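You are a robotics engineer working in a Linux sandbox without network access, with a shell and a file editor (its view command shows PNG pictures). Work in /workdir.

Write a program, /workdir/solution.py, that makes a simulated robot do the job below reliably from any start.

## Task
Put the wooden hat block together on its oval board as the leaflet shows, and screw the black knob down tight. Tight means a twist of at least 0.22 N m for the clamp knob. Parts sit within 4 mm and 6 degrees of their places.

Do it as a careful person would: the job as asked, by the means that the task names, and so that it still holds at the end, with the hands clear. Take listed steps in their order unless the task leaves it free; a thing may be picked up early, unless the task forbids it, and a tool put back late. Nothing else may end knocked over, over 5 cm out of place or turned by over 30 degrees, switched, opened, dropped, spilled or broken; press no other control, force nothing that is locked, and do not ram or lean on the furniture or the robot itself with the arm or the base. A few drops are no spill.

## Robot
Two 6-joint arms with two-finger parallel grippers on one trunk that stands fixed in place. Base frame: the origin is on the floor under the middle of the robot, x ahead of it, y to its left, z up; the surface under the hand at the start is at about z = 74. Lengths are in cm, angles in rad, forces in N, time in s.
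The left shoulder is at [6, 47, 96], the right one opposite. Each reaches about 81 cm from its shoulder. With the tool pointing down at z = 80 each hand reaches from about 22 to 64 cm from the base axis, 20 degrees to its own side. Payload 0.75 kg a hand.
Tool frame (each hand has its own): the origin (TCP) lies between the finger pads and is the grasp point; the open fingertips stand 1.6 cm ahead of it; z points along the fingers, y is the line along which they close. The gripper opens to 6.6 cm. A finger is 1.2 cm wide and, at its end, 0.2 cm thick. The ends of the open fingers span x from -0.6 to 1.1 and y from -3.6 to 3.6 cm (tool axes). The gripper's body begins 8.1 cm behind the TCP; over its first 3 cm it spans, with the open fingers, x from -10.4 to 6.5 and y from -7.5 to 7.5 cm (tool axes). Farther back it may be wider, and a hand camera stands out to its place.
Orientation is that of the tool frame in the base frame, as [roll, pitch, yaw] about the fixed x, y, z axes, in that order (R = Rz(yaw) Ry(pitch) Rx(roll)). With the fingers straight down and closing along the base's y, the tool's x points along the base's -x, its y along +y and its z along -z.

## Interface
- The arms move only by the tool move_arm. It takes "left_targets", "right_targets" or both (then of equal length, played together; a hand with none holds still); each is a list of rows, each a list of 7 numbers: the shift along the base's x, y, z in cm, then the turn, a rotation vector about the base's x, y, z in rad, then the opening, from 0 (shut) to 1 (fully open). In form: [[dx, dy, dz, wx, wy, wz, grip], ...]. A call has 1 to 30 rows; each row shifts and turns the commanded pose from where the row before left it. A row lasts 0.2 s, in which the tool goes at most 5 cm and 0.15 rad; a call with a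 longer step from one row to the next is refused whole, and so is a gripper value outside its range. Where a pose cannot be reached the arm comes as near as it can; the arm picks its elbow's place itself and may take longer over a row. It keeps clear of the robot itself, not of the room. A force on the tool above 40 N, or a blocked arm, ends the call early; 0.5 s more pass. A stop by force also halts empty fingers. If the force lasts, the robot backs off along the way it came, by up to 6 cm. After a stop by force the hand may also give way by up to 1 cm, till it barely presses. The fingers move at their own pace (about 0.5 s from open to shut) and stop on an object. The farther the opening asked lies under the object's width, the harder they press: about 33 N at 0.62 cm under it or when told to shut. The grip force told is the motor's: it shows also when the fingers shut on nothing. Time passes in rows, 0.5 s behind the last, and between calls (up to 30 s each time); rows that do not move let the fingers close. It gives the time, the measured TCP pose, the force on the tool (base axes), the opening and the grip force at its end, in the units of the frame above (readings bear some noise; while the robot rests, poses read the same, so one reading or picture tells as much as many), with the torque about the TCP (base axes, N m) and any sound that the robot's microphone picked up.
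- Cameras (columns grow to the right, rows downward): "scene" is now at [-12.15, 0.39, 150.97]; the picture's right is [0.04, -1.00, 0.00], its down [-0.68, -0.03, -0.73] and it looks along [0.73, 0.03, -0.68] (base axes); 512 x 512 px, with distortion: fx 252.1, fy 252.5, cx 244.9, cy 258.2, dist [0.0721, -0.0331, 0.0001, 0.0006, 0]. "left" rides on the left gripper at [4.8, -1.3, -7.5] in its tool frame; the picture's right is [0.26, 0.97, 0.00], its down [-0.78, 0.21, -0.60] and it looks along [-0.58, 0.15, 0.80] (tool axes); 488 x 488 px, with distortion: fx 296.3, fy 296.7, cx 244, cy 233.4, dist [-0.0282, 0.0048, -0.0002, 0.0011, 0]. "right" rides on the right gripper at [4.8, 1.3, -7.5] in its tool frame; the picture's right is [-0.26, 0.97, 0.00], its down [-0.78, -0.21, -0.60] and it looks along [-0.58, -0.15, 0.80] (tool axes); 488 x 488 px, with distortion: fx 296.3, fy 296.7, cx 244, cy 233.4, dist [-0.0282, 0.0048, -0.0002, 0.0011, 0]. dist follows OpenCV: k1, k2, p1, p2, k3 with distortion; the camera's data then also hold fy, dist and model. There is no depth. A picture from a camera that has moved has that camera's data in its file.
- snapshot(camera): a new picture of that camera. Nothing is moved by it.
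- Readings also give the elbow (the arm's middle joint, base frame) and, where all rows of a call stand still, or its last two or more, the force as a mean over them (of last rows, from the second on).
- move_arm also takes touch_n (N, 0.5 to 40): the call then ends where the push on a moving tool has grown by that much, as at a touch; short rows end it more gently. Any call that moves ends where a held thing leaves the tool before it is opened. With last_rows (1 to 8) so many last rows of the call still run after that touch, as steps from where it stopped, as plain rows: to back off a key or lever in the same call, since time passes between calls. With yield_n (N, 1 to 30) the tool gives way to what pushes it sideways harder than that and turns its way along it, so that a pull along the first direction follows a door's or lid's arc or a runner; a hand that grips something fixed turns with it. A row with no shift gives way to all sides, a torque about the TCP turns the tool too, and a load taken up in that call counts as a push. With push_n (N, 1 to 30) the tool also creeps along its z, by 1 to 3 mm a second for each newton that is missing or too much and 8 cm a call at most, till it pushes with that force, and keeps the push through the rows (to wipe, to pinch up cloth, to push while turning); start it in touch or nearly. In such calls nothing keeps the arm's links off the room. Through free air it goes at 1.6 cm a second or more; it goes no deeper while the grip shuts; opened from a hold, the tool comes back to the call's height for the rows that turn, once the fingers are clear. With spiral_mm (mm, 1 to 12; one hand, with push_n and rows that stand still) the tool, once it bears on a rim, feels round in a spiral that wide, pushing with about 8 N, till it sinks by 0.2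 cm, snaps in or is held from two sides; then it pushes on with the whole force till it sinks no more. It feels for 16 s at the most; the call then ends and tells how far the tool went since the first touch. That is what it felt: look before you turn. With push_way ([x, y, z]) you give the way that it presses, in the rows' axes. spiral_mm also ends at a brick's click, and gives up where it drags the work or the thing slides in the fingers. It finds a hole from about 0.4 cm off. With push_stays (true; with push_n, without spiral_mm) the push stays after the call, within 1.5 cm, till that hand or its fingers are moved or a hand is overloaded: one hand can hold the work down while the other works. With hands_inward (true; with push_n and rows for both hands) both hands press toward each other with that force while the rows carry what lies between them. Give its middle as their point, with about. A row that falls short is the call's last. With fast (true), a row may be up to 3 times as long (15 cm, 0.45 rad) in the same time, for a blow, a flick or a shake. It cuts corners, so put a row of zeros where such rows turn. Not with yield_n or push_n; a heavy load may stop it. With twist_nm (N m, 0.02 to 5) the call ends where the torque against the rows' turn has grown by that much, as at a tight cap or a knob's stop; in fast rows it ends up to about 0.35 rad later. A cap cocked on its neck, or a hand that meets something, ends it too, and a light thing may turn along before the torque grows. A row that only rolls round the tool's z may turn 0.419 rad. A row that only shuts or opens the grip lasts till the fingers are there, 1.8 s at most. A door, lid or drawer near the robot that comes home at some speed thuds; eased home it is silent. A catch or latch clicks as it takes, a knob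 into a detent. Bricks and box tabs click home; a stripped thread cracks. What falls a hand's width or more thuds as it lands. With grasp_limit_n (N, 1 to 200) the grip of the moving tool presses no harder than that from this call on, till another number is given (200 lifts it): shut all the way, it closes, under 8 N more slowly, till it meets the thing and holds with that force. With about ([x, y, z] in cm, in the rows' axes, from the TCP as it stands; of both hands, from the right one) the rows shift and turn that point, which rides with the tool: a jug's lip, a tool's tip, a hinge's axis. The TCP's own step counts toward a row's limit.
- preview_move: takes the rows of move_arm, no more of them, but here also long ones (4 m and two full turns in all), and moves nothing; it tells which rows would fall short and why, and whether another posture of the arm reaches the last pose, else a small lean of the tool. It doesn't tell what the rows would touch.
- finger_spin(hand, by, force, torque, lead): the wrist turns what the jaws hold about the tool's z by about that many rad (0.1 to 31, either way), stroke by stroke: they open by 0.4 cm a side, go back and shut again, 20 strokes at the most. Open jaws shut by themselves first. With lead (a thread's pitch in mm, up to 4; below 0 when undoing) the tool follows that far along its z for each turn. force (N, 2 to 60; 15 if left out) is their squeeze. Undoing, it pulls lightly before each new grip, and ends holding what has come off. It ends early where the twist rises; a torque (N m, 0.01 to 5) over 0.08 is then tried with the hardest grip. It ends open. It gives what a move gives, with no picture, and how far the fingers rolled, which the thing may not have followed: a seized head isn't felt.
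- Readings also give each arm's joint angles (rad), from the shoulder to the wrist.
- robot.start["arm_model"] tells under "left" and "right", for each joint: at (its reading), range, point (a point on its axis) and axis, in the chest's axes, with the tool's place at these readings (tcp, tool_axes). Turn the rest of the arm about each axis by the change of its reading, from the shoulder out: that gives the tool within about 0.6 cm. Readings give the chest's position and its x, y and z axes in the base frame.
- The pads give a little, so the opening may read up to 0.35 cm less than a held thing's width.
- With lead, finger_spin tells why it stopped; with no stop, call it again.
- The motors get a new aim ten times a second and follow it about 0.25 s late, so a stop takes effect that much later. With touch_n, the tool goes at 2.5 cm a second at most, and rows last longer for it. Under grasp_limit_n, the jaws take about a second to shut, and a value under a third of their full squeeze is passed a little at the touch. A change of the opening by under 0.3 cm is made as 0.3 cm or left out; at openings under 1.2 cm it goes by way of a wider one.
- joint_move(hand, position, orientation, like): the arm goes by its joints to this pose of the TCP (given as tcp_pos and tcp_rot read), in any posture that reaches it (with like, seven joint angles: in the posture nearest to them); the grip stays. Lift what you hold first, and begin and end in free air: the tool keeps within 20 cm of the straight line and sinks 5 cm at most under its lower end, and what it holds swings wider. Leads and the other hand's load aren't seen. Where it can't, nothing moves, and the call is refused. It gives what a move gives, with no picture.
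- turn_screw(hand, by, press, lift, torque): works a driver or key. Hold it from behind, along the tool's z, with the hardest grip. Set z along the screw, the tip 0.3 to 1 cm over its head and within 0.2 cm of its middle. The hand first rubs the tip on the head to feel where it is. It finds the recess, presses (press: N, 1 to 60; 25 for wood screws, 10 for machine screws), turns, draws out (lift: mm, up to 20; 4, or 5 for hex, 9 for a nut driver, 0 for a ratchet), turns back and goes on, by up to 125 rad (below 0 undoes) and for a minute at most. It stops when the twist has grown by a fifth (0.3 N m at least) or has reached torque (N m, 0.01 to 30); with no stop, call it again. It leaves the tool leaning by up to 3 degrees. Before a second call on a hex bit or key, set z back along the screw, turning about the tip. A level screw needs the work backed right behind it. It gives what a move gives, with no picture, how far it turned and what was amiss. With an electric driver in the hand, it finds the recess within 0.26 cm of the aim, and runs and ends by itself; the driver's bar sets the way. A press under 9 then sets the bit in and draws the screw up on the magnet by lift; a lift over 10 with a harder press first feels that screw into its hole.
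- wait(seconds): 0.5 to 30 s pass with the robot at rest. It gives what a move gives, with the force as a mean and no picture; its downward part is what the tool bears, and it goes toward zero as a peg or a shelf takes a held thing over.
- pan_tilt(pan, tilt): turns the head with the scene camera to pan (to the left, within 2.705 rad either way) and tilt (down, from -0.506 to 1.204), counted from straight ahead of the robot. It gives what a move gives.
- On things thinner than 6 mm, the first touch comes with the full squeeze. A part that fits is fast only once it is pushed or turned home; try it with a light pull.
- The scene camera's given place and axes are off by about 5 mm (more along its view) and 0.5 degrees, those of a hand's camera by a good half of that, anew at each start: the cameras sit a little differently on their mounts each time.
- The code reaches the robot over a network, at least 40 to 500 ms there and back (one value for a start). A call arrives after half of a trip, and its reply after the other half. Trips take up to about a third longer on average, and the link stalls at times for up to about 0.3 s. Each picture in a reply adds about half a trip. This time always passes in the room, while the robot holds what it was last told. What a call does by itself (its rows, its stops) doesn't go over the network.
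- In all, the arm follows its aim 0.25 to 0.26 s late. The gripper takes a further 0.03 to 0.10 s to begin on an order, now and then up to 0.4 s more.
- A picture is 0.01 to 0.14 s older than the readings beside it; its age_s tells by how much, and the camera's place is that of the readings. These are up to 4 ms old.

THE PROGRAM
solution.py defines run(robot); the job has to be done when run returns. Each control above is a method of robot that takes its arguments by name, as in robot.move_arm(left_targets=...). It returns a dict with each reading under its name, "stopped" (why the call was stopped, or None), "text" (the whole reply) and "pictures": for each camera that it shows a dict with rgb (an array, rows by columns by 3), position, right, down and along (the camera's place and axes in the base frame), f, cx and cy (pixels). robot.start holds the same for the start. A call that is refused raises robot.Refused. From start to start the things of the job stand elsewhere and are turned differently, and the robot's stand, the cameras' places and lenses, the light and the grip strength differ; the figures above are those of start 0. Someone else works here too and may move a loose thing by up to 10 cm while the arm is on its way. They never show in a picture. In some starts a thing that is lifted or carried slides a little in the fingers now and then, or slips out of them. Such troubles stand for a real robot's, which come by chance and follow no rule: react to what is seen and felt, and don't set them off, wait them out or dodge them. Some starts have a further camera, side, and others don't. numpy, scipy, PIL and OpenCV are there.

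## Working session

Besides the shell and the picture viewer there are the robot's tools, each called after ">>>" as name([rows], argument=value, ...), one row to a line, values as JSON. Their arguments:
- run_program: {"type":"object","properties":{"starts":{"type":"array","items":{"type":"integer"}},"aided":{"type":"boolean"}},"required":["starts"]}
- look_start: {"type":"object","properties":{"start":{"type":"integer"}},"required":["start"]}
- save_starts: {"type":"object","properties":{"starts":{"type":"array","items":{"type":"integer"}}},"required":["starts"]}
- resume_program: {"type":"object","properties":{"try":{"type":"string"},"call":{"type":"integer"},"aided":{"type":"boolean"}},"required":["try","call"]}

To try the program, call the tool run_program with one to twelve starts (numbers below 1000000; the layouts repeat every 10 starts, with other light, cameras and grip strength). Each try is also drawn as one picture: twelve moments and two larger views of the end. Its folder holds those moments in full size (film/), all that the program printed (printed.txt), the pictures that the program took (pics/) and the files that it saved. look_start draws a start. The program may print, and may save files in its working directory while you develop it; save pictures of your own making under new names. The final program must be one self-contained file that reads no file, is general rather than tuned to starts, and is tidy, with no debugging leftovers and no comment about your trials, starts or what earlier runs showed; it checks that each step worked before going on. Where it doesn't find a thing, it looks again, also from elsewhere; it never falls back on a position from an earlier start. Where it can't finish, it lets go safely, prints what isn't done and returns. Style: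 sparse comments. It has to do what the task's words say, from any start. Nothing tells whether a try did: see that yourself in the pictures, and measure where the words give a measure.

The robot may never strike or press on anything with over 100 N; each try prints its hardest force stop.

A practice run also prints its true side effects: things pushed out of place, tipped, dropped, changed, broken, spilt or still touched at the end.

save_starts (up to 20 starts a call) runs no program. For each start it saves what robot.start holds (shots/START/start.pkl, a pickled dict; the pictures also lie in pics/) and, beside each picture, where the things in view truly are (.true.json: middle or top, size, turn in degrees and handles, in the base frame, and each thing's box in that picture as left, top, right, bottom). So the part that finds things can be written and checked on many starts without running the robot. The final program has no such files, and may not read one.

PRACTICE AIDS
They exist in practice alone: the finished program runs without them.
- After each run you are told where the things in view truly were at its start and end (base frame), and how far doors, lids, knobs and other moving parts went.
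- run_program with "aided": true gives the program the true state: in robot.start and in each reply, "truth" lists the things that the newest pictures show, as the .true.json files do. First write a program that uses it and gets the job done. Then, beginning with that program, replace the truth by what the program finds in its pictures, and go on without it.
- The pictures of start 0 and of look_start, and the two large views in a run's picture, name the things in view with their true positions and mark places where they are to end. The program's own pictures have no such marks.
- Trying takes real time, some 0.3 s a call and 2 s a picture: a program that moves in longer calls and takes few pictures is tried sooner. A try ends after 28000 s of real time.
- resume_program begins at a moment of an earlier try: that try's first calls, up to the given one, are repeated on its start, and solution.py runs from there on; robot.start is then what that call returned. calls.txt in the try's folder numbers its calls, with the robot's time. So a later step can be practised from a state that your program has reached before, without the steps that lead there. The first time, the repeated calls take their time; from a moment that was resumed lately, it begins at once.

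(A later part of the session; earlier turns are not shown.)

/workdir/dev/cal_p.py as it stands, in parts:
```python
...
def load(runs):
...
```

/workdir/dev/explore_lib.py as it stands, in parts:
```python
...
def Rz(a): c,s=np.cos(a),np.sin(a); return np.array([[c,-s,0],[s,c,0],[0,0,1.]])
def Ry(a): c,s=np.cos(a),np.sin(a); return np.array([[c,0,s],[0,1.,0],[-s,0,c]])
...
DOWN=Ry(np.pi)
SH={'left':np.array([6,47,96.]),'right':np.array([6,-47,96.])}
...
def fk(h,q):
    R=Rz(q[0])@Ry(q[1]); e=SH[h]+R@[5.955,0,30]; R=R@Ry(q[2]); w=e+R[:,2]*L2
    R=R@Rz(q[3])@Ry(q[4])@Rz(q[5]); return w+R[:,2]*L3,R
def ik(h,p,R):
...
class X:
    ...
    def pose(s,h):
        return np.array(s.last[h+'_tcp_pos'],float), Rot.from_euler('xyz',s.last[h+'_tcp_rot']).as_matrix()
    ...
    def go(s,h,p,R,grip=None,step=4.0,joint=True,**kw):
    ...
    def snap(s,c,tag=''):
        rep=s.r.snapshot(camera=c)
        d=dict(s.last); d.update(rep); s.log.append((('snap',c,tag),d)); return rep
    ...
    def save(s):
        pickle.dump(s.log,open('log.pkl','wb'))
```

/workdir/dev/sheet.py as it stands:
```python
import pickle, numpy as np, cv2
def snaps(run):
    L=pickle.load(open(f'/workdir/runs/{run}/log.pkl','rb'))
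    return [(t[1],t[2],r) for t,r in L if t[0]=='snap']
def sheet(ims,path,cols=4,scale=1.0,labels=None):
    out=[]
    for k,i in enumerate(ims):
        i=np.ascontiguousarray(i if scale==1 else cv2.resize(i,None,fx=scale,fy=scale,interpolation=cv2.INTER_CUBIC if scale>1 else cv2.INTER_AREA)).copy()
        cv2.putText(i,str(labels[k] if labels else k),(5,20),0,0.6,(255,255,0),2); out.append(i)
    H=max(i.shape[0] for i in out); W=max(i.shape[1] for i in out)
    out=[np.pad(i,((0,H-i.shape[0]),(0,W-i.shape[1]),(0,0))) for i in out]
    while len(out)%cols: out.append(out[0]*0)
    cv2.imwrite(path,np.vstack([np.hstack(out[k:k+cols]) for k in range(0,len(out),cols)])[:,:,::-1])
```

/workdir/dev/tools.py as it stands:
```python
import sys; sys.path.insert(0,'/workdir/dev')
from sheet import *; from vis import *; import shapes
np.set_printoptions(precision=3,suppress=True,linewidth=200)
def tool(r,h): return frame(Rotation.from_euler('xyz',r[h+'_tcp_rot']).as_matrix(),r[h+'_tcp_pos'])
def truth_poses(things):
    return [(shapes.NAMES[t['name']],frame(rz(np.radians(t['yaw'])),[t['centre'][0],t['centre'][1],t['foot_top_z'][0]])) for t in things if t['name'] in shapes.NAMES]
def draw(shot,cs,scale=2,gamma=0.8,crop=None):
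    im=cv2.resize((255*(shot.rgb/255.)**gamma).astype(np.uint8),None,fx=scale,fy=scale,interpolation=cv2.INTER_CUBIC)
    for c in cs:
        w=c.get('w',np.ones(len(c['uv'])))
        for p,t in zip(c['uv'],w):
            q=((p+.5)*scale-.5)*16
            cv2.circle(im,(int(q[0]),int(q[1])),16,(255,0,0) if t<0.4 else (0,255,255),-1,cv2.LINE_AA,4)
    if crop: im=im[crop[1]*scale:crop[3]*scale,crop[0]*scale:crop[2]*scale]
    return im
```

View /tmp/a.png

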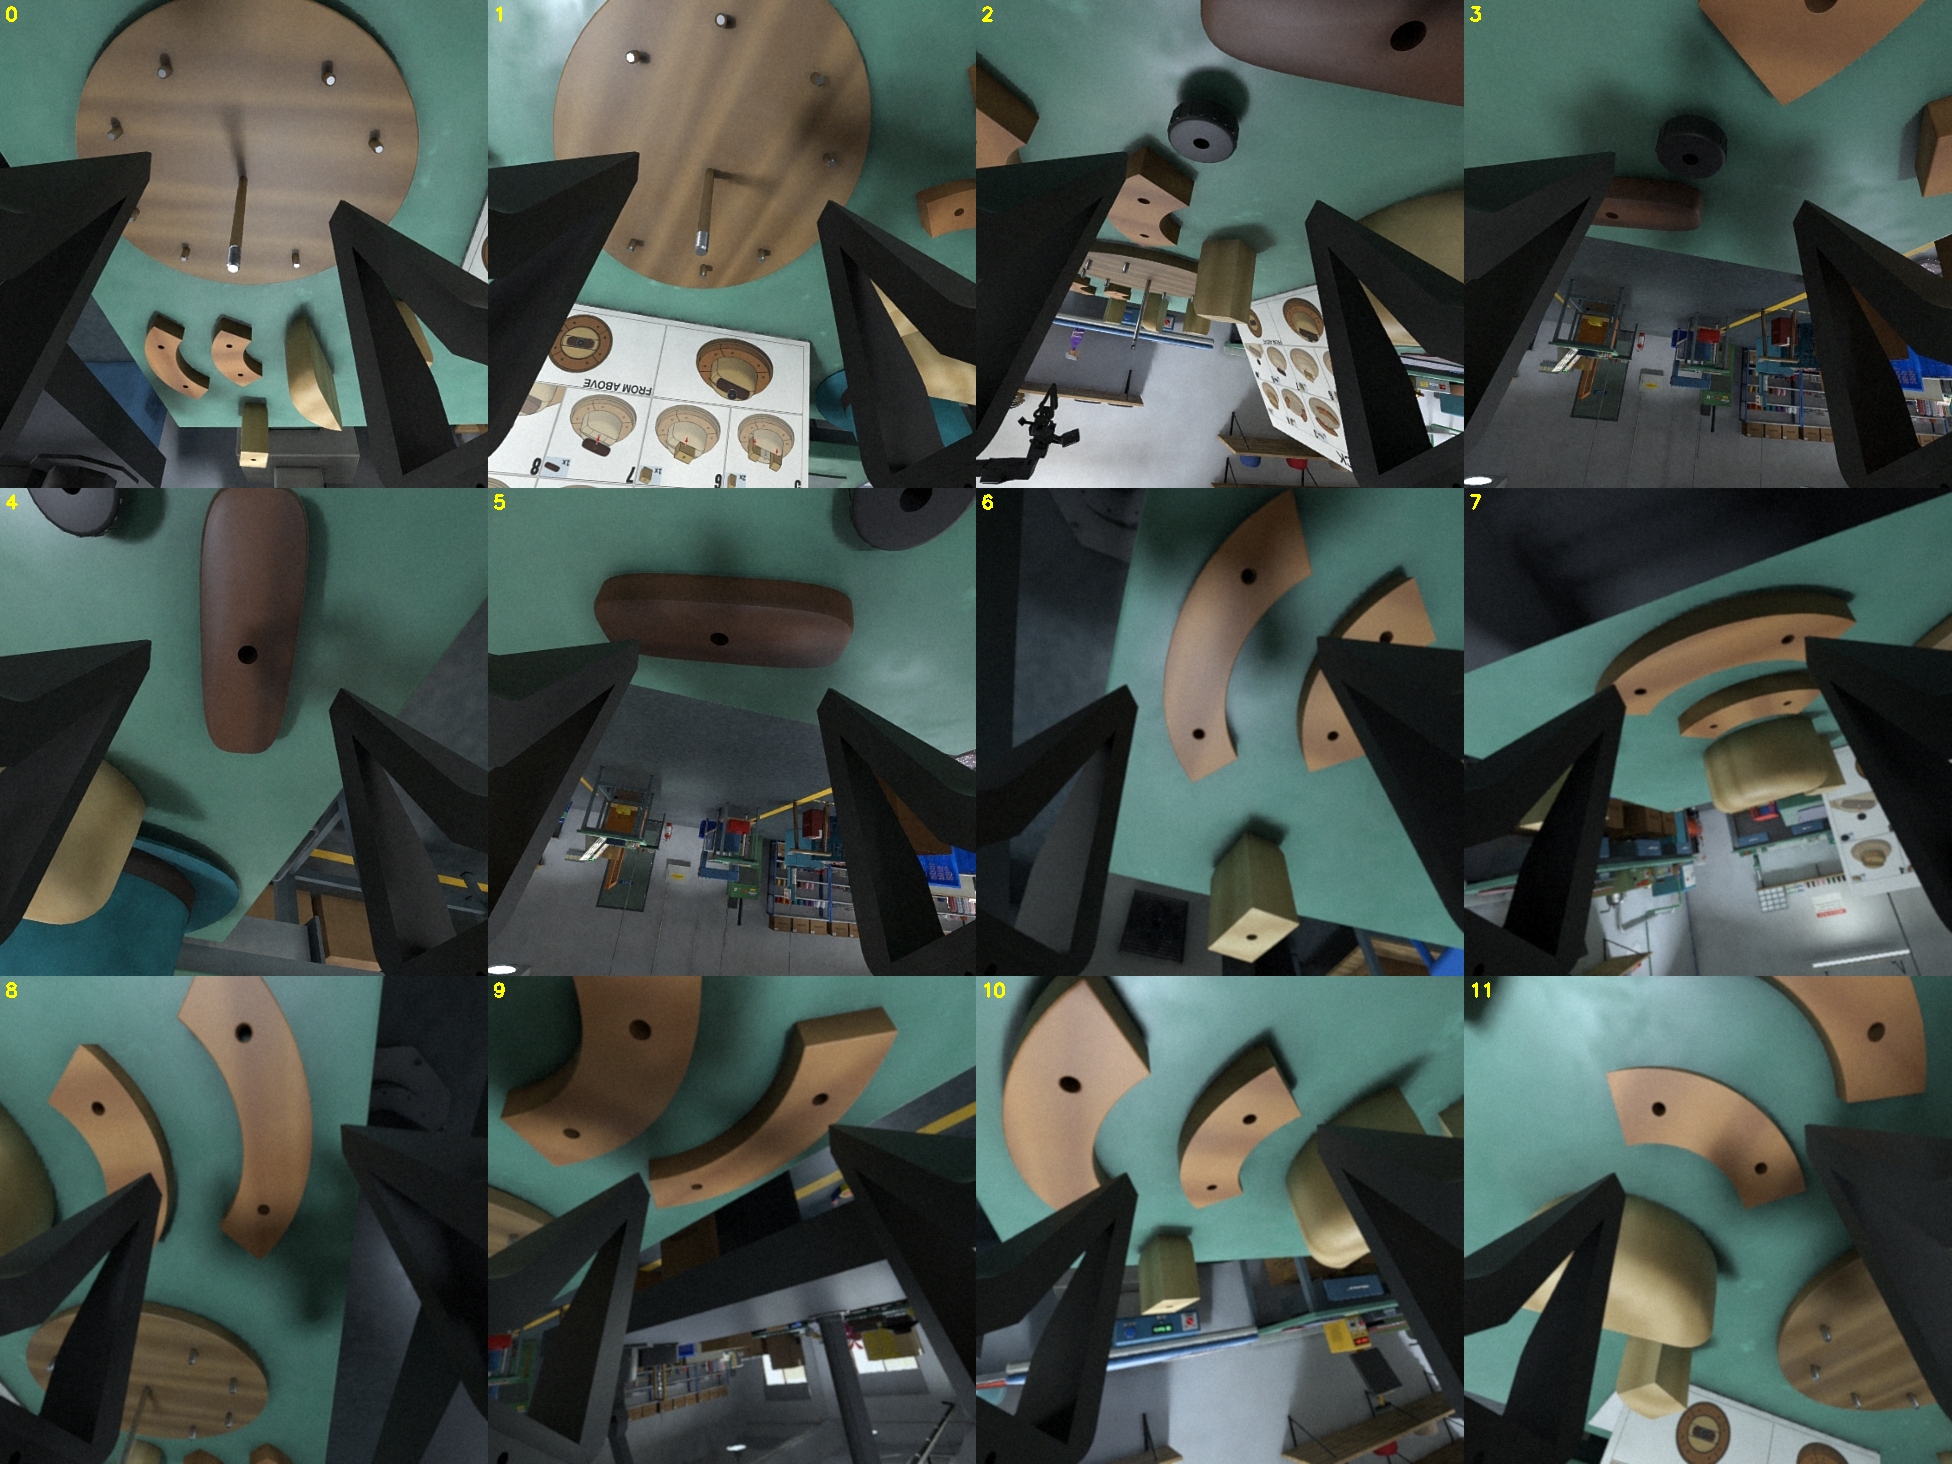

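```bash
cd /workdir; cat > /tmp/v.py <<'E'
import sys; sys.path.insert(0,'/workdir/dev')
from sheet import *
import glob
fs=sorted(glob.glob('/workdir/runs/003_start4/pics/0[01]*_left.png'))[1:]
print(fs)
sheet([cv2.imread(f)[::-1,::-1,::-1] for f in fs[:4]],'/tmp/a.png',2,1.8)
E
python /tmp/v.py
cat > /tmp/l.py <<'E'
import json,glob,numpy as np
for i in range(10):
    t=json.load(open(glob.glob(f'/workdir/shots/{i}/pics/*scene*.true.json')[0]))['things']
    print(i,'; '.join(f"{x['name'].split()[-2][:5] if 'piece' in x['name'] and 'crown' in x['name'] else x['name'].split()[0][:5]}({x['centre'][0]:.0f},{x['centre'][1]:.0f},{x['yaw']:.0f})" for x in t))
E
python /tmp/l.py
```

```text
['/workdir/runs/003_start4/pics/005_left.png', '/workdir/runs/003_start4/pics/007_left.png', '/workdir/runs/003_start4/pics/009_left.png', '/workdir/runs/003_start4/pics/012_left.png', '/workdir/runs/003_start4/pics/014_left.png', '/workdir/runs/003_start4/pics/016_left.png', '/workdir/runs/003_start4/pics/018_left.png']
0 block(47,10,170); long(32,39,-90); long(31,-21,-87); short(43,39,-174); short(41,-19,-177); side(62,47,-94); side(52,-21,-75); end(54,32,-132); end(62,-12,-25); centr(41,-42,80); dark(49,60,-165); clamp(45,51,27)
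1 block(46,0,-90); long(32,31,-87); long(31,-34,-94); short(43,28,-170); short(43,-27,-155); side(61,36,-85); side(73,-28,7); end(64,10,-104); end(58,-21,-68); centr(58,-33,152); dark(57,21,2); clamp(51,36,-86)
2 block(42,6,-177); long(30,37,-87); long(31,-25,-87); short(42,31,173); short(42,-22,176); side(57,47,2); side(52,-27,94); end(54,28,-19); end(71,-26,12); centr(45,-45,-38); dark(54,37,5); clamp(35,54,75)
3 block(49,4,-91); long(35,40,-88); long(34,-28,99); short(45,32,-179); short(46,-21,176); side(63,35,-79); side(65,-31,-150); end(70,21,-83); end(54,-18,-90); centr(54,-43,164); dark(54,33,-92); clamp(44,48,77)
4 block(46,0,-90); long(32,30,-80); long(31,-34,-92); short(48,50,-9); short(45,-25,-180); side(59,34,-106); side(61,-39,95); end(58,19,-79); end(59,-21,-103); centr(35,-50,-20); dark(46,24,-129); clamp(42,36,-167); leafl(76,-5,-96)
5 block(50,6,-88); long(34,38,93); long(35,-29,89); short(44,34,2); short(45,-25,-179); side(65,53,73); side(60,-19,37); end(66,34,-110); end(69,6,29); centr(61,-36,25); dark(56,34,-68); clamp(48,51,83)
6 block(44,8,-91); long(29,42,-87); long(31,-25,-98); short(39,33,-177); short(50,-19,47); side(59,46,-98); side(68,-25,-104); end(42,52,93); end(64,11,-123); centr(47,-37,55); dark(49,40,-104); clamp(52,27,-144)
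7 block(48,-3,177); long(30,36,-89); long(32,-31,-90); short(40,25,-179); short(56,-49,-163); side(59,32,-92); side(68,-31,177); end(54,17,-124); end(43,-23,93); centr(44,-41,-130); dark(49,28,-89); clamp(49,47,45)
8 block(42,15,-91); long(31,45,-86); long(31,-15,-100); short(41,42,-177); short(51,-8,99); side(62,48,96); side(55,-23,-98); end(62,25,-63); end(76,-23,-170); centr(45,-28,56); dark(53,48,-92); clamp(40,64,-178)
9 block(50,15,-90); long(45,60,167); long(36,-21,-97); short(44,41,178); short(50,-29,167); side(64,49,-105); side(68,-27,-160); end(70,32,10); end(65,-5,-59); centr(49,-9,81); dark(54,43,-88); clamp(32,33,170)
```

View /tmp/a.png

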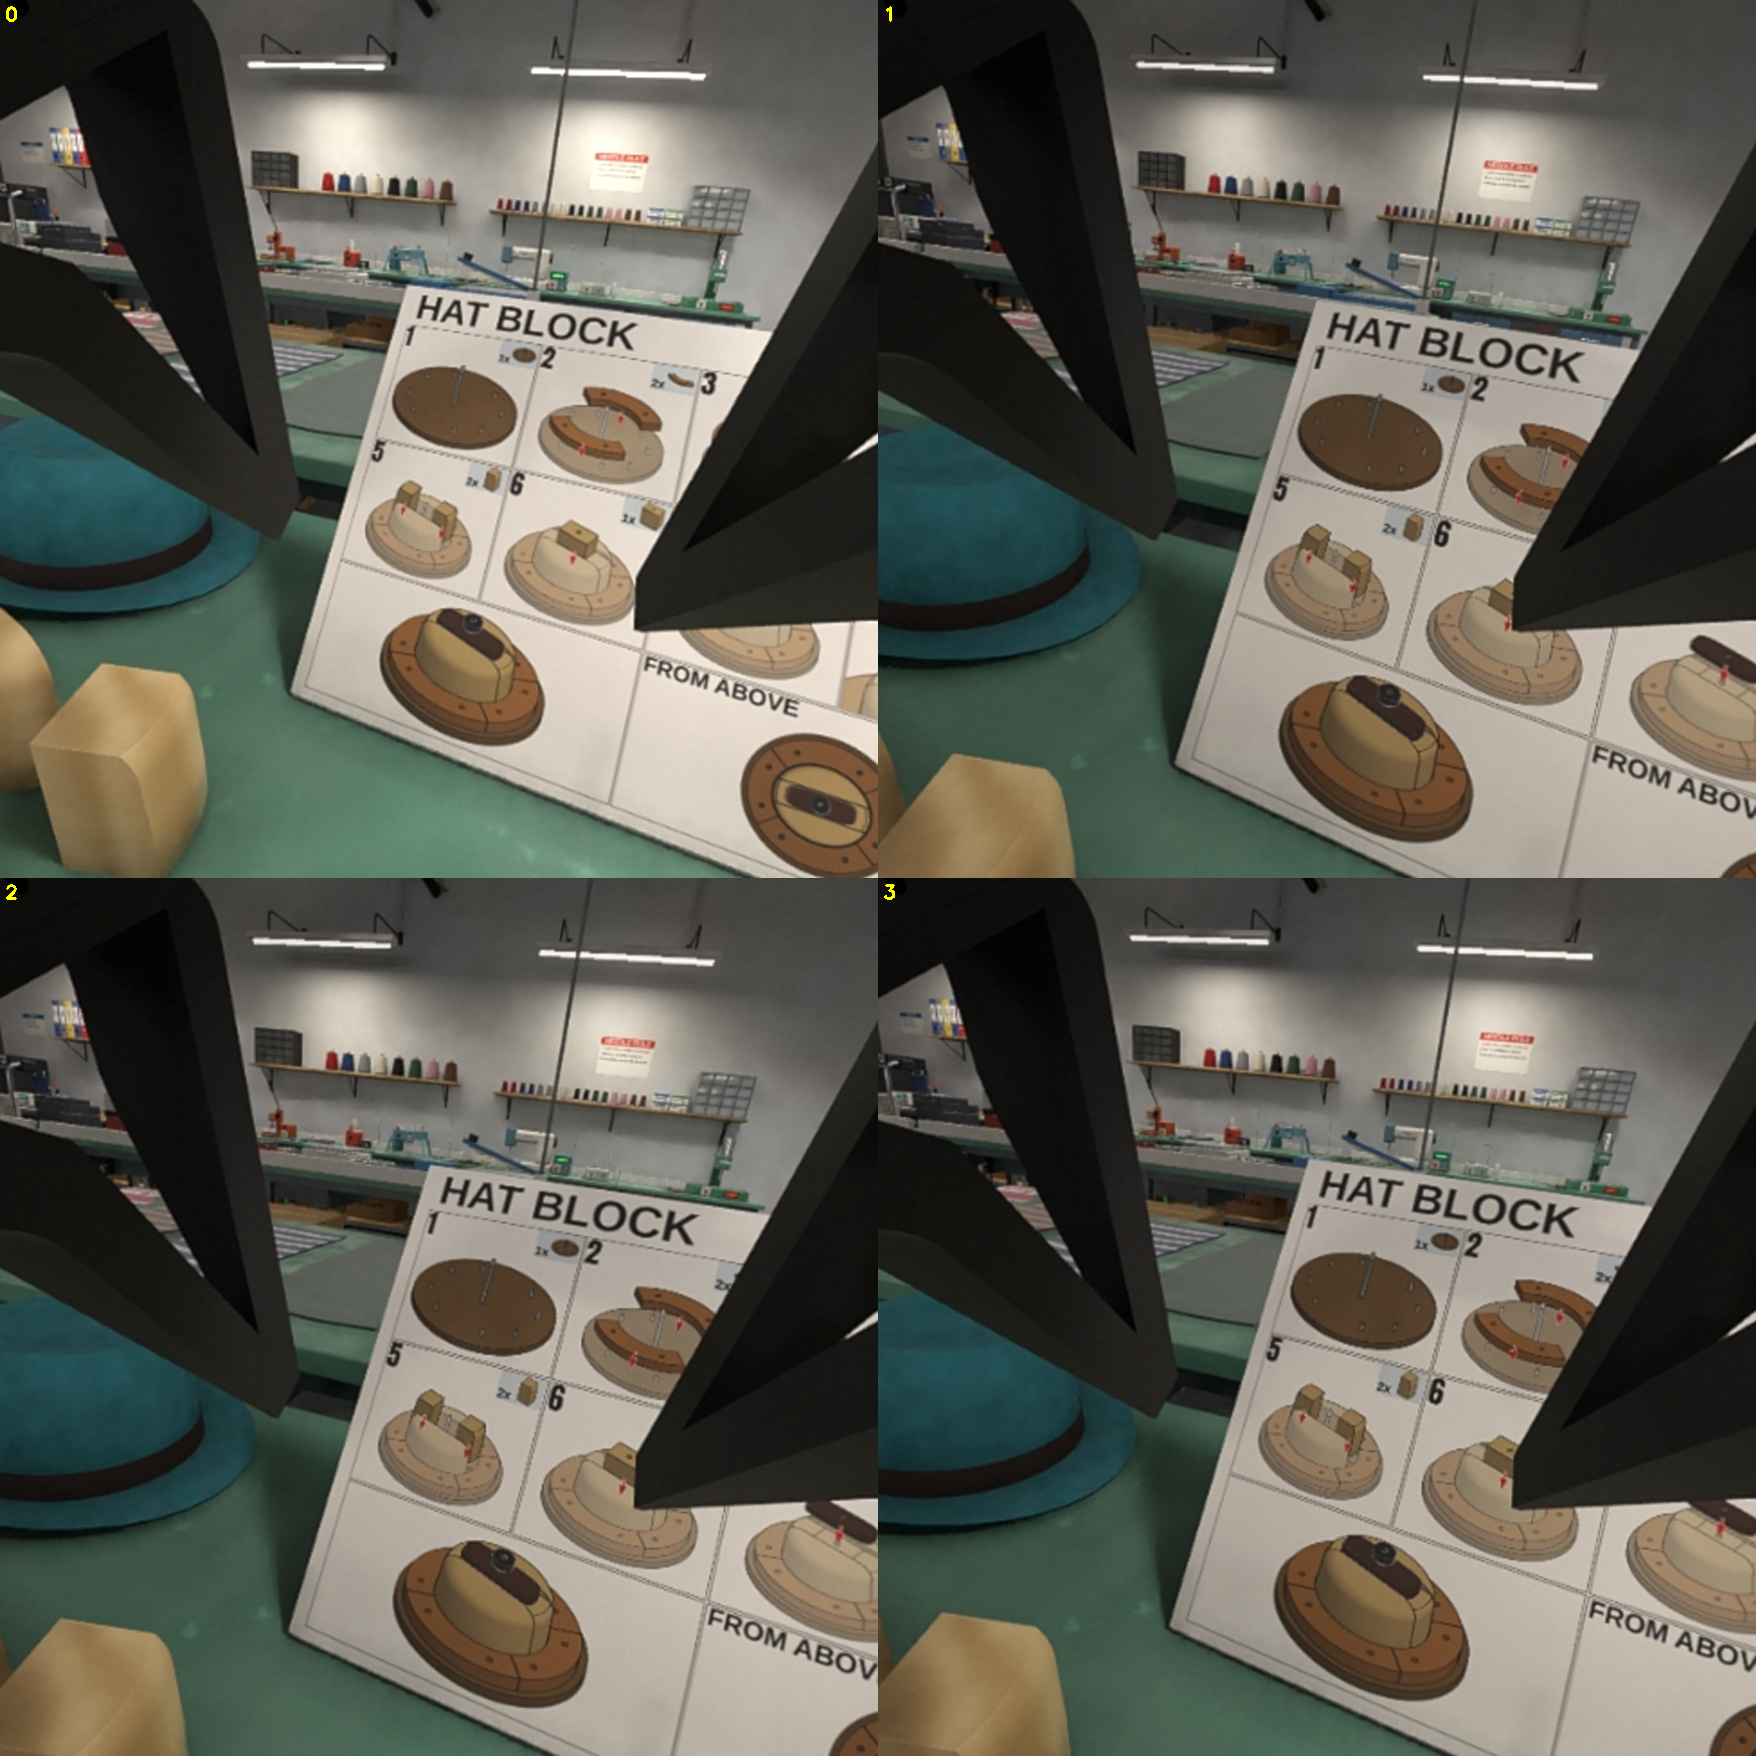

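```bash
cd /workdir; ls /tmp/*.pkl; cp /tmp/err.pkl /tmp/poses2.pkl dev/ 2>/dev/null; cat > dev/err2.py <<'E'
from tools import *
import explore_lib as X
D=pickle.load(open('dev/err.pkl','rb'))
def axes(h,q):
    R0=X.Rz(q[0]); R1=R0@X.Ry(q[1]); e=X.SH[h]+R1@[5.955,0,30]; R2=R1@X.Ry(q[2]); w=e+R2[:,2]*30
    R3=R2@X.Rz(q[3]); R4=R3@X.Ry(q[4]); R5=R4@X.Rz(q[5]); p=w+R5[:,2]*X.L3
    A=np.array([UP,R0[:,1],R0[:,1],R2[:,2],R3[:,1],R4[:,2]]); O=np.array([X.SH[h],X.SH[h],e,w,w,w])
    return A,O,p,R5
from collections import defaultdict
Gp=defaultdict(list)
for run,h,q,Tr,Tt in D:
    if q is not None: Gp[run,h].append((q,Tr,Tt))
for key,L in Gp.items():
    h=key[1]
    for name in ('joints','joints+tool','joints+toolT','joints+baseT','joints+toolT+baseT','split','split+tool'):
        J=[];y=[];
        for q,Tr,Tt in L:
            A,O,p,R=axes(h,q); d=gap(Tt,Tr)
            Jq=np.r_[np.cross(A,p-O).T,A.T]; Z=np.zeros((3,3))
            tool_=np.block([[R,Z],[Z,R]]); 
            if name=='joints': j=Jq
            if name=='joints+tool': j=np.c_[Jq,tool_*[30,30,30,1,1,1]]
            if name=='joints+toolT': j=np.c_[Jq,tool_[:,:3]*30]
            if name=='joints+baseT': j=np.c_[Jq,np.eye(6)[:,:3]*30]
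            if name=='joints+toolT+baseT': j=np.c_[Jq,tool_[:,:3]*30,np.eye(6)[:,:3]*30]
            if name=='split': j=np.c_[Jq*np.array([1,1,1,0,0,0])[:,None],Jq*np.array([0,0,0,1,1,1])[:,None]]
            if name=='split+tool': j=np.c_[Jq*np.array([1,1,1,0,0,0])[:,None],Jq*np.array([0,0,0,1,1,1])[:,None],tool_*[30,30,30,1,1,1]]
            J.append(j); y.append(d)
        W=np.tile([10,10,10,300,300,300],len(L)); J=np.vstack(J); y=np.concatenate(y)
        x=np.linalg.solve((J*W[:,None]).T@(J*W[:,None])+np.eye(J.shape[1])/.06**2,(J*W[:,None]).T@(y*W))
        r=(y-J@x).reshape(-1,6)
        print(key[0][:3],h[0],len(L),'%-18s'%name,'rms',(r.std(0)*[10,10,10,1000,1000,1000]).round(1),'x',(x*1000).round().astype(int))
E
python dev/err2.py
```

```text
/tmp/err.pkl
/tmp/fric.pkl
/tmp/poses.pkl
/tmp/poses2.pkl
004 l 8 joints             rms [0.9 2.3 1.2 3.  4.3 3.9] x [ 29  14 -27 -52  49  10]
004 l 8 joints+tool        rms [1.3 2.  1.4 2.5 4.3 3. ] x [ 29  19 -25 -51  42   5   1   2 -12   0  -1   5]
004 l 8 joints+toolT       rms [1.3 2.  1.4 3.  4.1 3.1] x [ 30  19 -25 -51  42  10   1   2 -11]
004 l 8 joints+baseT       rms [0.4 0.3 0.7 3.2 4.8 2.4] x [ 18 -11  10 -52  38  -2  32   5  -6]
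004 l 8 joints+toolT+baseT rms [0.3 0.2 0.7 3.2 4.8 2.5] x [ 18 -12  10 -52  39  -2   1   0   2  32   4  -5]
004 l 8 split              rms [1.  1.9 1.2 3.5 4.  2.2] x [ 19   1  -4 -22  20   0  31   2   2 -52  33  11]
004 l 8 split+tool         rms [0.9 1.7 1.1 2.6 4.4 2. ] x [ 14 -15   8 -12   9   0  31   3   3 -51  31   5   0   3  15   0  -2   5]
004 r 11 joints             rms [0.8 1.2 0.9 3.3 1.9 1.8] x [  2 -10  15   1 -22  66]
004 r 11 joints+tool        rms [0.9 1.  0.9 2.3 1.4 1.8] x [  2  -9  15   0 -22  33   1   1  -1   1  -3  33]
004 r 11 joints+toolT       rms [0.9 1.  0.9 3.3 1.9 1.8] x [  2  -9  14   1 -22  66   1   1   0]
004 r 11 joints+baseT       rms [0.3 0.4 0.4 3.2 2.  1.9] x [  1   5  -3   1 -19  65 -14  -6   5]
004 r 11 joints+toolT+baseT rms [0.3 0.3 0.4 3.2 2.  2. ] x [  1   5  -4   1 -18  66   0   1  -3 -13  -7   2]
004 r 11 split              rms [0.7 1.2 0.9 3.1 2.  2. ] x [  0  -5   9   5 -13   0   0   0   0   0 -18  65]
004 r 11 split+tool         rms [0.8 0.8 0.8 2.  1.4 2. ] x [  0   2   5   8  -8   0   0   1   1   0 -19  33   1   1  -8   0  -3  33]
005 l 9 joints             rms [ 3.3  3.2  5.1  9.3 13.1  3.3] x [ -1  14 -31  30  52 -38]
005 l 9 joints+tool        rms [2.4 3.4 5.3 8.5 9.8 2.3] x [  0  17 -19  34  35 -19  -8  -3 -17  12   4 -19]
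005 l 9 joints+toolT       rms [ 2.4  3.3  5.4  9.3 13.2  3.1] x [  0  21 -21  30  36 -37  -8  -3 -21]
005 l 9 joints+baseT       rms [ 2.9  2.   4.7  9.2 12.5  2.5] x [-14 -13   4  31  47 -51  35   0 -12]
005 l 9 joints+toolT+baseT rms [ 2.   1.5  4.7  9.3 12.1  2.7] x [-24  -8  -5  32  51 -61   5 -12  12  51  21   1]
005 l 9 split              rms [ 2.9  2.9  4.7  9.4 12.   2.3] x [-12 -12  15  63  -8   0 -29  -1  -1  31  41 -65]
005 l 9 split+tool         rms [2.8 2.4 4.4 6.9 9.6 1.7] x [ -9 -46  38  55 -21   0  46  -4  -4  33  43   4   1  -2  40  21   3   4]
005 r 8 joints             rms [ 4.7  3.   6.8 10.5 19.7  3.7] x [ 12  16 -28 -53  46 -40]
005 r 8 joints+tool        rms [ 3.7  3.4  6.9 10.4 14.8  1.2] x [ 10  20 -21 -56  36 -21  -6   8 -12 -14  -3 -21]
005 r 8 joints+toolT       rms [ 3.7  3.3  6.9 10.6 19.8  2.8] x [ 10  19 -22 -52  38 -42  -5   8 -10]
005 r 8 joints+baseT       rms [ 4.9  2.5  6.7 10.5 19.2  4.5] x [ 22   7 -24 -53  52 -30  17  -8 -12]
005 r 8 joints+toolT+baseT rms [ 3.3  2.1  6.8 10.8 18.8  4.9] x [ 37  15 -35 -54  56 -16  -3  18  -1  38 -39 -10]
005 r 8 split              rms [ 4.6  3.3  6.5 11.1 18.6  1.9] x [ 25  15 -26 -93  42   0  39   1   1 -53  35 -13]
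005 r 8 split+tool         rms [ 4.   3.4  6.6  5.9 12.9  1.2] x [ 17   8 -16 -75  34   0 -94   1   1 -55  32 -71  -3   7   4 -38  -3 -71]
```

```bash
cd /workdir; cat dev/explore_lib.py > solution.py; cat >> solution.py <<'E'
def run(robot):
    x=X(robot); h='left'; rng=np.random.default_rng(0)
    p,R=x.pose(h); cmd=[p.copy(),R.copy()]
    print(robot.preview_move(left_targets=[[0,0,0,0,0,0,1]]))
    def play(qs):
        rows=[]
        for q in qs:
            p,R=fk(h,q)
            rows.append(list(p-cmd[0])+list(Rot.from_matrix(R@cmd[1].T).as_rotvec())+[1]); cmd[0]=p; cmd[1]=R
        r=x.rows(h,rows); return ik(h,*x.pose(h))
    def line(a,b,n): return [a+(b-a)*(k+1)/n for k in range(n)]
    qc=ik(h,p,R)
    AW=np.array([22,55,30,35,35,35])/1000
    for P,RR in (([44,16,86.],Rz(-0.7)@DOWN),([52,8,90.],Rz(-0.9)@Ry(-0.45)@DOWN)):
        q0=ik(h,P,RR); s=np.sign(ik(h,np.array(P)-[0,0,1],RR)-q0+1e-7); print('q0',q0,'s',s,(ik(h,np.array(P)-[0,0,1],RR)-q0)*1000)
        play(line(qc,q0,14)); qc=q0
        for name,k,na,nh,nb,ne in (('1/1/1',1,1,1,1,1),('1/1/3',1,1,1,3,1),('1/1/8',1,1,1,8,1),('big1/1/3',1.5,1,1,3,1),('0hold',1,1,0,2,0)):
            E=[];Pp=[]
            for i in range(7):
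                q=q0+rng.uniform(-1,1,6)*0.006
                a=q-s*AW*k
                m=play(line(qc,a,na)+[a]*nh+line(a,q,nb)+[q]*ne); qc=q
                E.append((q-m)*1000); Pp.append((fk(h,m)[0]-fk(h,q)[0])*10)
            E=np.array(E); print(name,'mean',E.mean(0).round(1),'sd',E.std(0).round(1),'pos sd mm',np.std(Pp,0).round(2),x.last['time_s'])
        for name,ne in (('decay',1),):
            E=[];Pp=[]
            for i in range(7):
                q=q0+rng.uniform(-1,1,6)*0.006
                m=play([q+s*AW*0.8*(1-k/16)*(-1)**(k+1) for k in range(16)]+[q]); qc=q
                E.append((q-m)*1000); Pp.append((fk(h,m)[0]-fk(h,q)[0])*10)
            E=np.array(E); print(name,'mean',E.mean(0).round(1),'sd',E.std(0).round(1),'pos sd mm',np.std(Pp,0).round(2),x.last['time_s'])
        for nb in (2,5,10):
            E=[];Pp=[]
            for i in range(6):
                q=q0+rng.uniform(-1,1,6)*0.004; a=q-s*AW
                m0=play([a,a]+line(a,q,3)+[q]); p,R=fk(h,q); q2=ik(h,p-[0,0,1.0],R)
                m=play(line(q,q2,nb)+[q2]); qc=q2
                E.append((m-m0)*1000); Pp.append((fk(h,m)[0]-fk(h,m0)[0])*10)
            print('descent',nb,'dq',np.mean(E,0).round(1),np.std(E,0).round(1),'dp',np.mean(Pp,0).round(2),np.std(Pp,0).round(2))
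    print(robot.preview_move(left_targets=[[0,0,0,0,0,0,1]]))
    print(robot.preview_move(left_targets=[[50,0,0,0,0,0,1]]), cmd[0], x.pose(h)[0])
    print(x.last['text'])
    for h,sg in (('left',1),('right',-1)):
        x.go(h,[25,40*sg,108],Rz(-0.3*sg)@DOWN); x.go(h,[20,70*sg,110],Rz(1.0*sg)@DOWN)
    x.snap('scene'); robot.pan_tilt(pan=0.0,tilt=0.9); x.snap('scene'); x.snap('left'); x.snap('right')
    x.save()
E
```

```text
(no output)
```

>>> run_program(starts=[8], aided=true)

```text
start 8: the program crashed; ended at 45 s after 24 calls; force stops 0; side effects: none; picture: runs/006_start8/film.png
truly, at the start (base frame, cm): block board middle [42.3, 15.1, 80.8], turned -91.0 degrees; long brim piece middle [30.6, 44.7, 75.1], turned -86.0 degrees; long brim piece middle [31.3, -15.1, 75.1], turned -100.0 degrees; short brim piece middle [40.9, 41.7, 75.1], turned -177.0 degrees; short brim piece middle [51.4, -8.0, 75.1], turned 99.0 degrees; crown side piece middle [61.6, 48.1, 78.6], turned 96.0 degrees; crown side piece middle [55.4, -23.1, 78.6], turned -98.0 degrees; crown end piece middle [61.9, 25.4, 78.2], turned -63.0 degrees; crown end piece middle [75.8, -22.8, 78.2], turned -170.0 degrees; centre block middle [44.7, -27.7, 78.2], turned 56.0 degrees; dark crease bar middle [52.6, 48.4, 75.0], turned -92.0 degrees; clamp knob middle [39.5, 63.9, 75.0], turned -178.0 degrees
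truly, at the end (base frame, cm): block board middle [42.3, 15.1, 80.8], turned -91.0 degrees; long brim piece middle [30.6, 44.7, 75.1], turned -86.0 degrees; long brim piece middle [31.3, -15.1, 75.1], turned -100.0 degrees; short brim piece middle [40.9, 41.7, 75.1], turned -177.0 degrees; short brim piece middle [51.4, -8.0, 75.1], turned 99.0 degrees; crown side piece middle [61.6, 48.1, 78.6], turned 96.0 degrees; crown side piece middle [55.4, -23.1, 78.6], turned -98.0 degrees; crown end piece middle [61.9, 25.4, 78.2], turned -63.0 degrees; crown end piece middle [75.8, -22.8, 78.2], turned -170.0 degrees; centre block middle [44.7, -27.7, 78.2], turned 56.0 degrees; dark crease bar middle [52.6, 48.4, 75.0], turned -92.0 degrees; clamp knob middle [39.5, 63.9, 75.0], turned -178.0 degrees; leaflet middle [79.5, 10.8, 87.3], turned -88.0 degrees
short brim piece', 'centre': [40.9, 41.7, 75.1], 'size': [6.7, 15.7, 2.2], 'yaw': -177.0, 'tilt': 0, 'foot_top_z': [74.0, 76.2]}, {'name': 'short brim piece', 'centre': [51.4, -8.0, 75.1], 'size': [6.7, 15.7, 2.2], 'yaw': 99.0, 'tilt': 0, 'foot_top_z': [74.0, 76.2]}, {'name': 'crown side piece', 'centre': [61.6, 48.1, 78.6], 'size': [17.3, 5.2, 9.2], 'yaw': 96.0, 'tilt': 0, 'foot_top_z': [74.0, 83.2]}, {'name': 'crown side piece', 'centre': [55.4, -23.1, 78.6], 'size': [17.3, 5.2, 9.2], 'yaw': -98.0, 'tilt': 0, 'foot_top_z': [74.0, 83.2]}, {'name': 'crown end piece', 'centre': [61.9, 25.4, 78.2], 'size': [5.4, 4.8, 8.4], 'yaw': -63.0, 'tilt': 0, 'foot_top_z': [74.0, 82.4]}, {'name': 'crown end piece', 'centre': [75.8, -22.8, 78.2], 'size': [5.4, 4.8, 8.4], 'yaw': -170.0, 'tilt': 0, 'foot_top_z': [74.0, 82.4]}, {'name': 'centre block', 'centre': [44.7, -27.7, 78.2], 'size': [7.6, 4.8, 8.4], 'yaw': 56.0, 'tilt': 0, 'foot_top_z':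 [74.0, 82.4]}, {'name': 'dark crease bar', 'centre': [52.6, 48.4, 75.0], 'size': [13.2, 4.7, 2.0], 'yaw': -92.0, 'tilt': 0, 'foot_top_z': [74.0, 76.0]}, {'name': 'clamp knob', 'centre': [39.5, 63.9, 75.0], 'size': [3.6, 3.6, 2.0], 'yaw': -178.0, 'tilt': 0, 'foot_top_z': [74.0, 76.0]}], 'pictures': {}}
q0 [-0.684  0.582  1.394 -0.     1.166  0.016] s [ 1.  1.  1.  1. -1.  1.] [  0.     14.203  11.066  -0.    -25.268   0.   ]
1/1/1 mean [ -5.9  12.2  -5.   17.7  -3.5 -10.7] sd [1.  2.3 2.5 1.5 3.6 1.7] pos sd mm [0.36 0.57 0.66] 13.1
1/1/3 mean [-4.8 10.7 -2.6 15.4 -3.6 -9.3] sd [0.8 1.4 1.9 2.7 1.8 3.3] pos sd mm [0.13 0.48 0.4 ] 25.5
1/1/8 mean [-3.9 11.2 -3.5 14.7 -1.4 -9.6] sd [0.7 1.3 1.8 1.7 2.  2.8] pos sd mm [0.29 0.24 0.32] 44.9
Traceback (most recent call last):
  File "solution.py", line 100, in run
    m=play(line(qc,a,na)+[a]*nh+line(a,q,nb)+[q]*ne); qc=q
  File "solution.py", line 88, in play
    r=x.rows(h,rows); return ik(h,*x.pose(h))
  File "solution.py", line 39, in rows
    rep=s.r.move_arm(**{h+'_targets':[[float(v) for v in r] for r in rows[:30]]},**kw)
Refused: row 1 steps farther than a row can; nothing moved
```

```bash
cd /workdir; head -c 900 runs/006_start8/printed.txt; echo; python - <<'E'
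import pickle
for i in (8,4):
    r=pickle.load(open(f'shots/{i}/start.pkl','rb'))
    print({k:v for k,v in r.items() if k not in('pictures','arm_model','text','truth')})
print(r['text'][:1500])
E
sed -n 1,200p dev/fric.py | head -50; head -12 runs/005_start4/printed.txt
```

```text
{'stopped': None, 'text': 'every row is in reach', 'every row is in reach': '', 'truth': [{'name': 'block board', 'centre': [42.3, 15.1, 80.8], 'size': [30.4, 27.4, 13.5], 'yaw': -91.0, 'tilt': 0, 'foot_top_z': [74.0, 87.5]}, {'name': 'long brim piece', 'centre': [30.6, 44.7, 75.1], 'size': [21.7, 7.5, 2.2], 'yaw': -86.0, 'tilt': 0, 'foot_top_z': [74.0, 76.2]}, {'name': 'long brim piece', 'centre': [31.3, -15.1, 75.1], 'size': [21.7, 7.5, 2.2], 'yaw': -100.0, 'tilt': 0, 'foot_top_z': [74.0, 76.2]}, {'name': 'short brim piece', 'centre': [40.9, 41.7, 75.1], 'size': [6.7, 15.7, 2.2], 'yaw': -177.0, 'tilt': 0, 'foot_top_z': [74.0, 76.2]}, {'name': 'short brim piece', 'centre': [51.4, -8.0, 75.1], 'size': [6.7, 15.7, 2.2], 'yaw': 99.0, 'tilt': 0, 'foot_top_z': [74.0, 76.2]}, {'name': 'crown side piece', 'centre': [61.6, 48.1, 78.6], 'size': [17.3, 5.2, 9.2], 'yaw': 96.0, 'tilt': 0, 'foot_top
{'stopped': None, 'time_s': 0.0, 'left_tcp_pos': [37.58, 18.0, 101.38], 'left_tcp_rot': [3.133, -0.012, 3.14], 'left_force': [0.0, -0.7, -0.9], 'left_moment': [-0.01, 0.0, 0.0], 'left_grip_width': 6.59, 'left_grasp_force': 0.1, 'left_joint angles': [0.742, 0.253, 0.0, 1.391, 0.002, 1.513, 0.738], 'left_elbow': [15.8, 38.0, 123.61], 'right_tcp_pos': [33.27, -11.65, 99.92], 'right_tcp_rot': [-3.128, -0.011, -3.138], 'right_force': [0.0, 0.0, -0.2], 'right_moment': [0.0, 0.0, 0.03], 'right_grip_width': 6.59, 'right_grasp_force': 0.0, 'right_joint angles': [0.915, 0.321, 0.0, 1.34, 0.0, 1.497, 0.909], 'right_elbow':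 [15.2, -34.99, 122.6], 'chest position': [0.01, -0.01, 96.02], 'chest axes': [[1.0, 0.0, 0.0], [0.0, 1.0, 0.0], [0.0, 0.0, 1.0]], 'head pan, tilt': [0.239, 1.045]}
{'stopped': None, 'time_s': 0.0, 'left_tcp_pos': [34.89, 4.81, 99.02], 'left_tcp_rot': [3.126, -0.009, 3.136], 'left_force': [0.7, -0.9, 0.4], 'left_moment': [0.01, 0.04, -0.02], 'left_grip_width': 6.6, 'left_grasp_force': 0.2, 'left_joint angles': [0.97, 0.585, 0.0, 0.946, 0.0, 1.63, 0.965], 'left_elbow': [18.08, 29.2, 117.7], 'right_tcp_pos': [43.85, -31.37, 104.23], 'right_tcp_rot': [-3.138, -0.014, 3.142], 'right_force': [-0.2, -0.4, -0.1], 'right_moment': [-0.02, -0.01, 0.01], 'right_grip_width': 6.6, 'right_grasp_force': 0.0, 'right_joint angles': [0.391, 0.18, 0.0, 1.398, 0.002, 1.578, 0.389], 'right_elbow': [16.39, -42.68, 124.5], 'chest position': [-0.01, 0.01, 96.0], 'chest axes': [[1.0, 0.0, 0.0], [0.0, 1.0, 0.0], [0.0, 0.0, 1.0]], 'head pan, tilt': [-0.075, 1.04]}
time_s: 0.0
left_tcp_pos: [34.89, 4.81, 99.02]
left_tcp_rot: [3.126, -0.009, 3.136]
left_force: [0.7, -0.9, 0.4]
left_moment: [0.01, 0.04, -0.02]
left_grip_width: 6.6
left_grasp_force: 0.2
left_joint angles: [0.97, 0.585, 0.0, 0.946, 0.0, 1.63, 0.965]
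left_elbow: [18.08, 29.2, 117.7]
right_tcp_pos: [43.85, -31.37, 104.23]
right_tcp_rot: [-3.138, -0.014, 3.142]
right_force: [-0.2, -0.4, -0.1]
right_moment: [-0.02, -0.01, 0.01]
right_grip_width: 6.6
right_grasp_force: 0.0
right_joint angles: [0.391, 0.18, 0.0, 1.398, 0.002, 1.578, 0.389]
right_elbow: [16.39, -42.68, 124.5]
chest position: [-0.01, 0.01, 96.0]
chest axes: [[1.0, 0.0, 0.0], [0.0, 1.0, 0.0], [0.0, 0.0, 1.0]]
head pan, tilt: [-0.075, 1.04]
import sys; sys.path.insert(0,'dev')
from explore_lib import *
import pickle
L=pickle.load(open('runs/004_start0/log.pkl','rb'))
def pose(r,h): return np.array(r[h+'_tcp_pos'],float), Rot.from_euler('xyz',r[h+'_tcp_rot']).as_matrix()
def jac(h,q):
    p,R=fk(h,q); J=np.zeros((6,6))
    for j in range(6):
        d=q.copy(); d[j]+=1e-5; p2,R2=fk(h,d)
        J[:3,j]=(p2-p)/1e-5/100; J[3:,j]=Rot.from_matrix(R2@R.T).as_rotvec()/1e-5
    return J
cmd={h:[pose(L[0][1],h)[0]+[0,0,0.3],DOWN.copy()] for h in SH}
prev={h:ik(h,*pose(L[0][1],h)) for h in SH}
D={h:[] for h in SH}
for t,r in L[1:]:
    if t[0]!='move': continue
    h=t[1]
    for row in t[2]:
        q_before=ik(h,*cmd[h])
        cmd[h][0]=cmd[h][0]+row[:3]; cmd[h][1]=Rot.from_rotvec(row[3:6]).as_matrix()@cmd[h][1]
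    qc=ik(h,*cmd[h]); q=ik(h,*pose(r,h))
    if qc is None or q is None or q_before is None: print('none'); continue
    tau=jac(h,q).T@np.r_[r[h+'_force'],r[h+'_moment']]
    D[h].append(np.r_[q,qc-q,q-prev[h],tau,qc-q_before]); prev[h]=q
    if 'short' in r['text'] or 'near' in r['text']: print(r['text'])
for h in SH:
    A=np.array(D[h]); print(h,len(A))
    for a in A[:22]: print(np.round(a[6:12]*1000).astype(int), np.round(a[12:18]*1000).astype(int), np.round(a[18:24],2))
pickle.dump(D,open('/tmp/fric.pkl','wb'))
import cv2
im=np.full((900,1800,3),255,np.uint8)
for r,h in enumerate(SH):
    A=np.array(D[h])
    for j in range(6):
        e=A[:,6+j]; tau=A[:,18+j]
        c=np.polyfit(e,tau,1); print(h,j,'kp',c, 'res',np.std(tau-np.polyval(c,e)))
        for sg in (1,-1):
            m=sg*A[:,12+j]>0.02
            if m.sum(): print('    dir',sg,m.sum(),'e',(e[m].mean()*1000).round(1),(e[m].std()*1000).round(1),'tau',tau[m].mean().round(2),tau[m].std().round(2))
zero e [  0 -17  29  -1 -30  -6] dq [0 0 0 0 0 0] ep [ 0.02  0.01 -0.01] [0.3, -0.7, 0.7] [0.11, 0.09, 0.0] 0.8
go e [ -1 -14  15   0 -23  -1] dq [ 288  -57  341   -2 -279  282] ep [-0.04  0.12 -0.22] [6.1, -5.1, -0.4] [0.06, 0.14, 0.03] 2.4
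still e [ -1 -13  14   0 -23  -1] dq [ 0  0  1  0 -1  0] ep [-0.05  0.13 -0.24] [6.5, -5.1, -0.8] [0.09, 0.13, 0.01] 4.2
[-0.08  0.15 -0.24]
j0  40 e [  0 -12  12  -1 -21  -7] dq [39  0  0  1 -1  6] ep [-0.11  0.1  -0.23] [4.8, -2.8, -0.5] [0.02, 0.14, 0.04] 8.6
j0   4 e [  4 -12  12  -1 -19  -6] dq [ 0  0  0  0 -2 -1] ep [-0.2  -0.08 -0.23] [6.3, -4.9, 0.8] [0.1, 0.15, 0.03] 9.3
j0   4 e [  0 -11  10   3 -17  -8] dq [ 8  0  1 -4 -2  2] ep [-0.11  0.02 -0.25] [1.9, -0.9, -0.4] [-0.05, -0.16, -0.03] 10.1
j0  -5 e [ -4 -11  10   2 -19  -7] dq [-1  0  0  1  2  0] ep [-0.02  0.22 -0.24] [0.2, 1.4, -1.3] [-0.07, -0.19, -0.02] 10.9
j0  -5 e [  0 -12  12  -1 -21  -9] dq [-9  1 -2  3  2  1] ep [-0.09  0.1  -0.24] [2.5, -1.5, -0.6] [-0.03, 0.06, -0.01] 11.7
j0  -5 e [ -3 -12  12   0 -25  -5] dq [-2  0  0  0  4 -4] ep [-0.07  0.25 -0.23] [-2.0, 1.2, -1.8] [-0.07, -0.17, -0.02] 12.5
j0  -5 e [ -4 -11  11   1 -24  -5] dq [-4 -1  2 -1 -1  1] ep [-0.07  0.27 -0.22] [2.2, -1.1, 0.1] [0.12, 0.07, 0.02] 13.3
j0  -5 e [ -3 -12  14   1 -24  -4] dq [-6  1 -3  0  0 -1] ep [-0.03  0.21 -0.2 ] [3.2, -2.5, 0.5] [0.09, 0.13, 0.01] 14.1
```

```bash
cd /workdir; python - <<'E'
s=open('solution.py').read()
s=s.replace("cmd=[p.copy(),R.copy()]","cmd=[p+[0,0,0.3],DOWN.copy()]").replace("qc=ik(h,p,R)\n    AW","qc=ik(h,*cmd)\n    AW")
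s=s.replace("    print(robot.preview_move(left_targets=[[0,0,0,0,0,0,1]]))\n","")
s=s.replace("print(robot.preview_move(left_targets=[[50,0,0,0,0,0,1]]), cmd[0]","print(robot.preview_move(left_targets=[[50,0,0,0,0,0,1]])['text'], cmd[0]")
s=s.replace("(('1/1/1',1,1,1,1,1),('1/1/3',1,1,1,3,1),('1/1/8',1,1,1,8,1),('big1/1/3',1.5,1,1,3,1),('0hold',1,1,0,2,0))","(('2/1/4',1,2,1,4,1),('small',.7,2,0,4,1),('0hold',1,2,0,3,0))")
s=s.replace("play([q+s*AW*0.8*(1-k/16)*(-1)**(k+1) for k in range(16)]+[q])","play([q+s*AW*0.5*(1-k/12)*(-1)**(k+1) for k in range(12) for _ in (0,1)]+[q])")
s=s.replace("m0=play([a,a]+line(a,q,3)+[q])","m0=play(line(qc,a,2)+[a]+line(a,q,4)+[q])")
s=s.replace("    print(x.last['text'])\n","")
open('solution.py','w').write(s)
E
```

```text
(no output)
```

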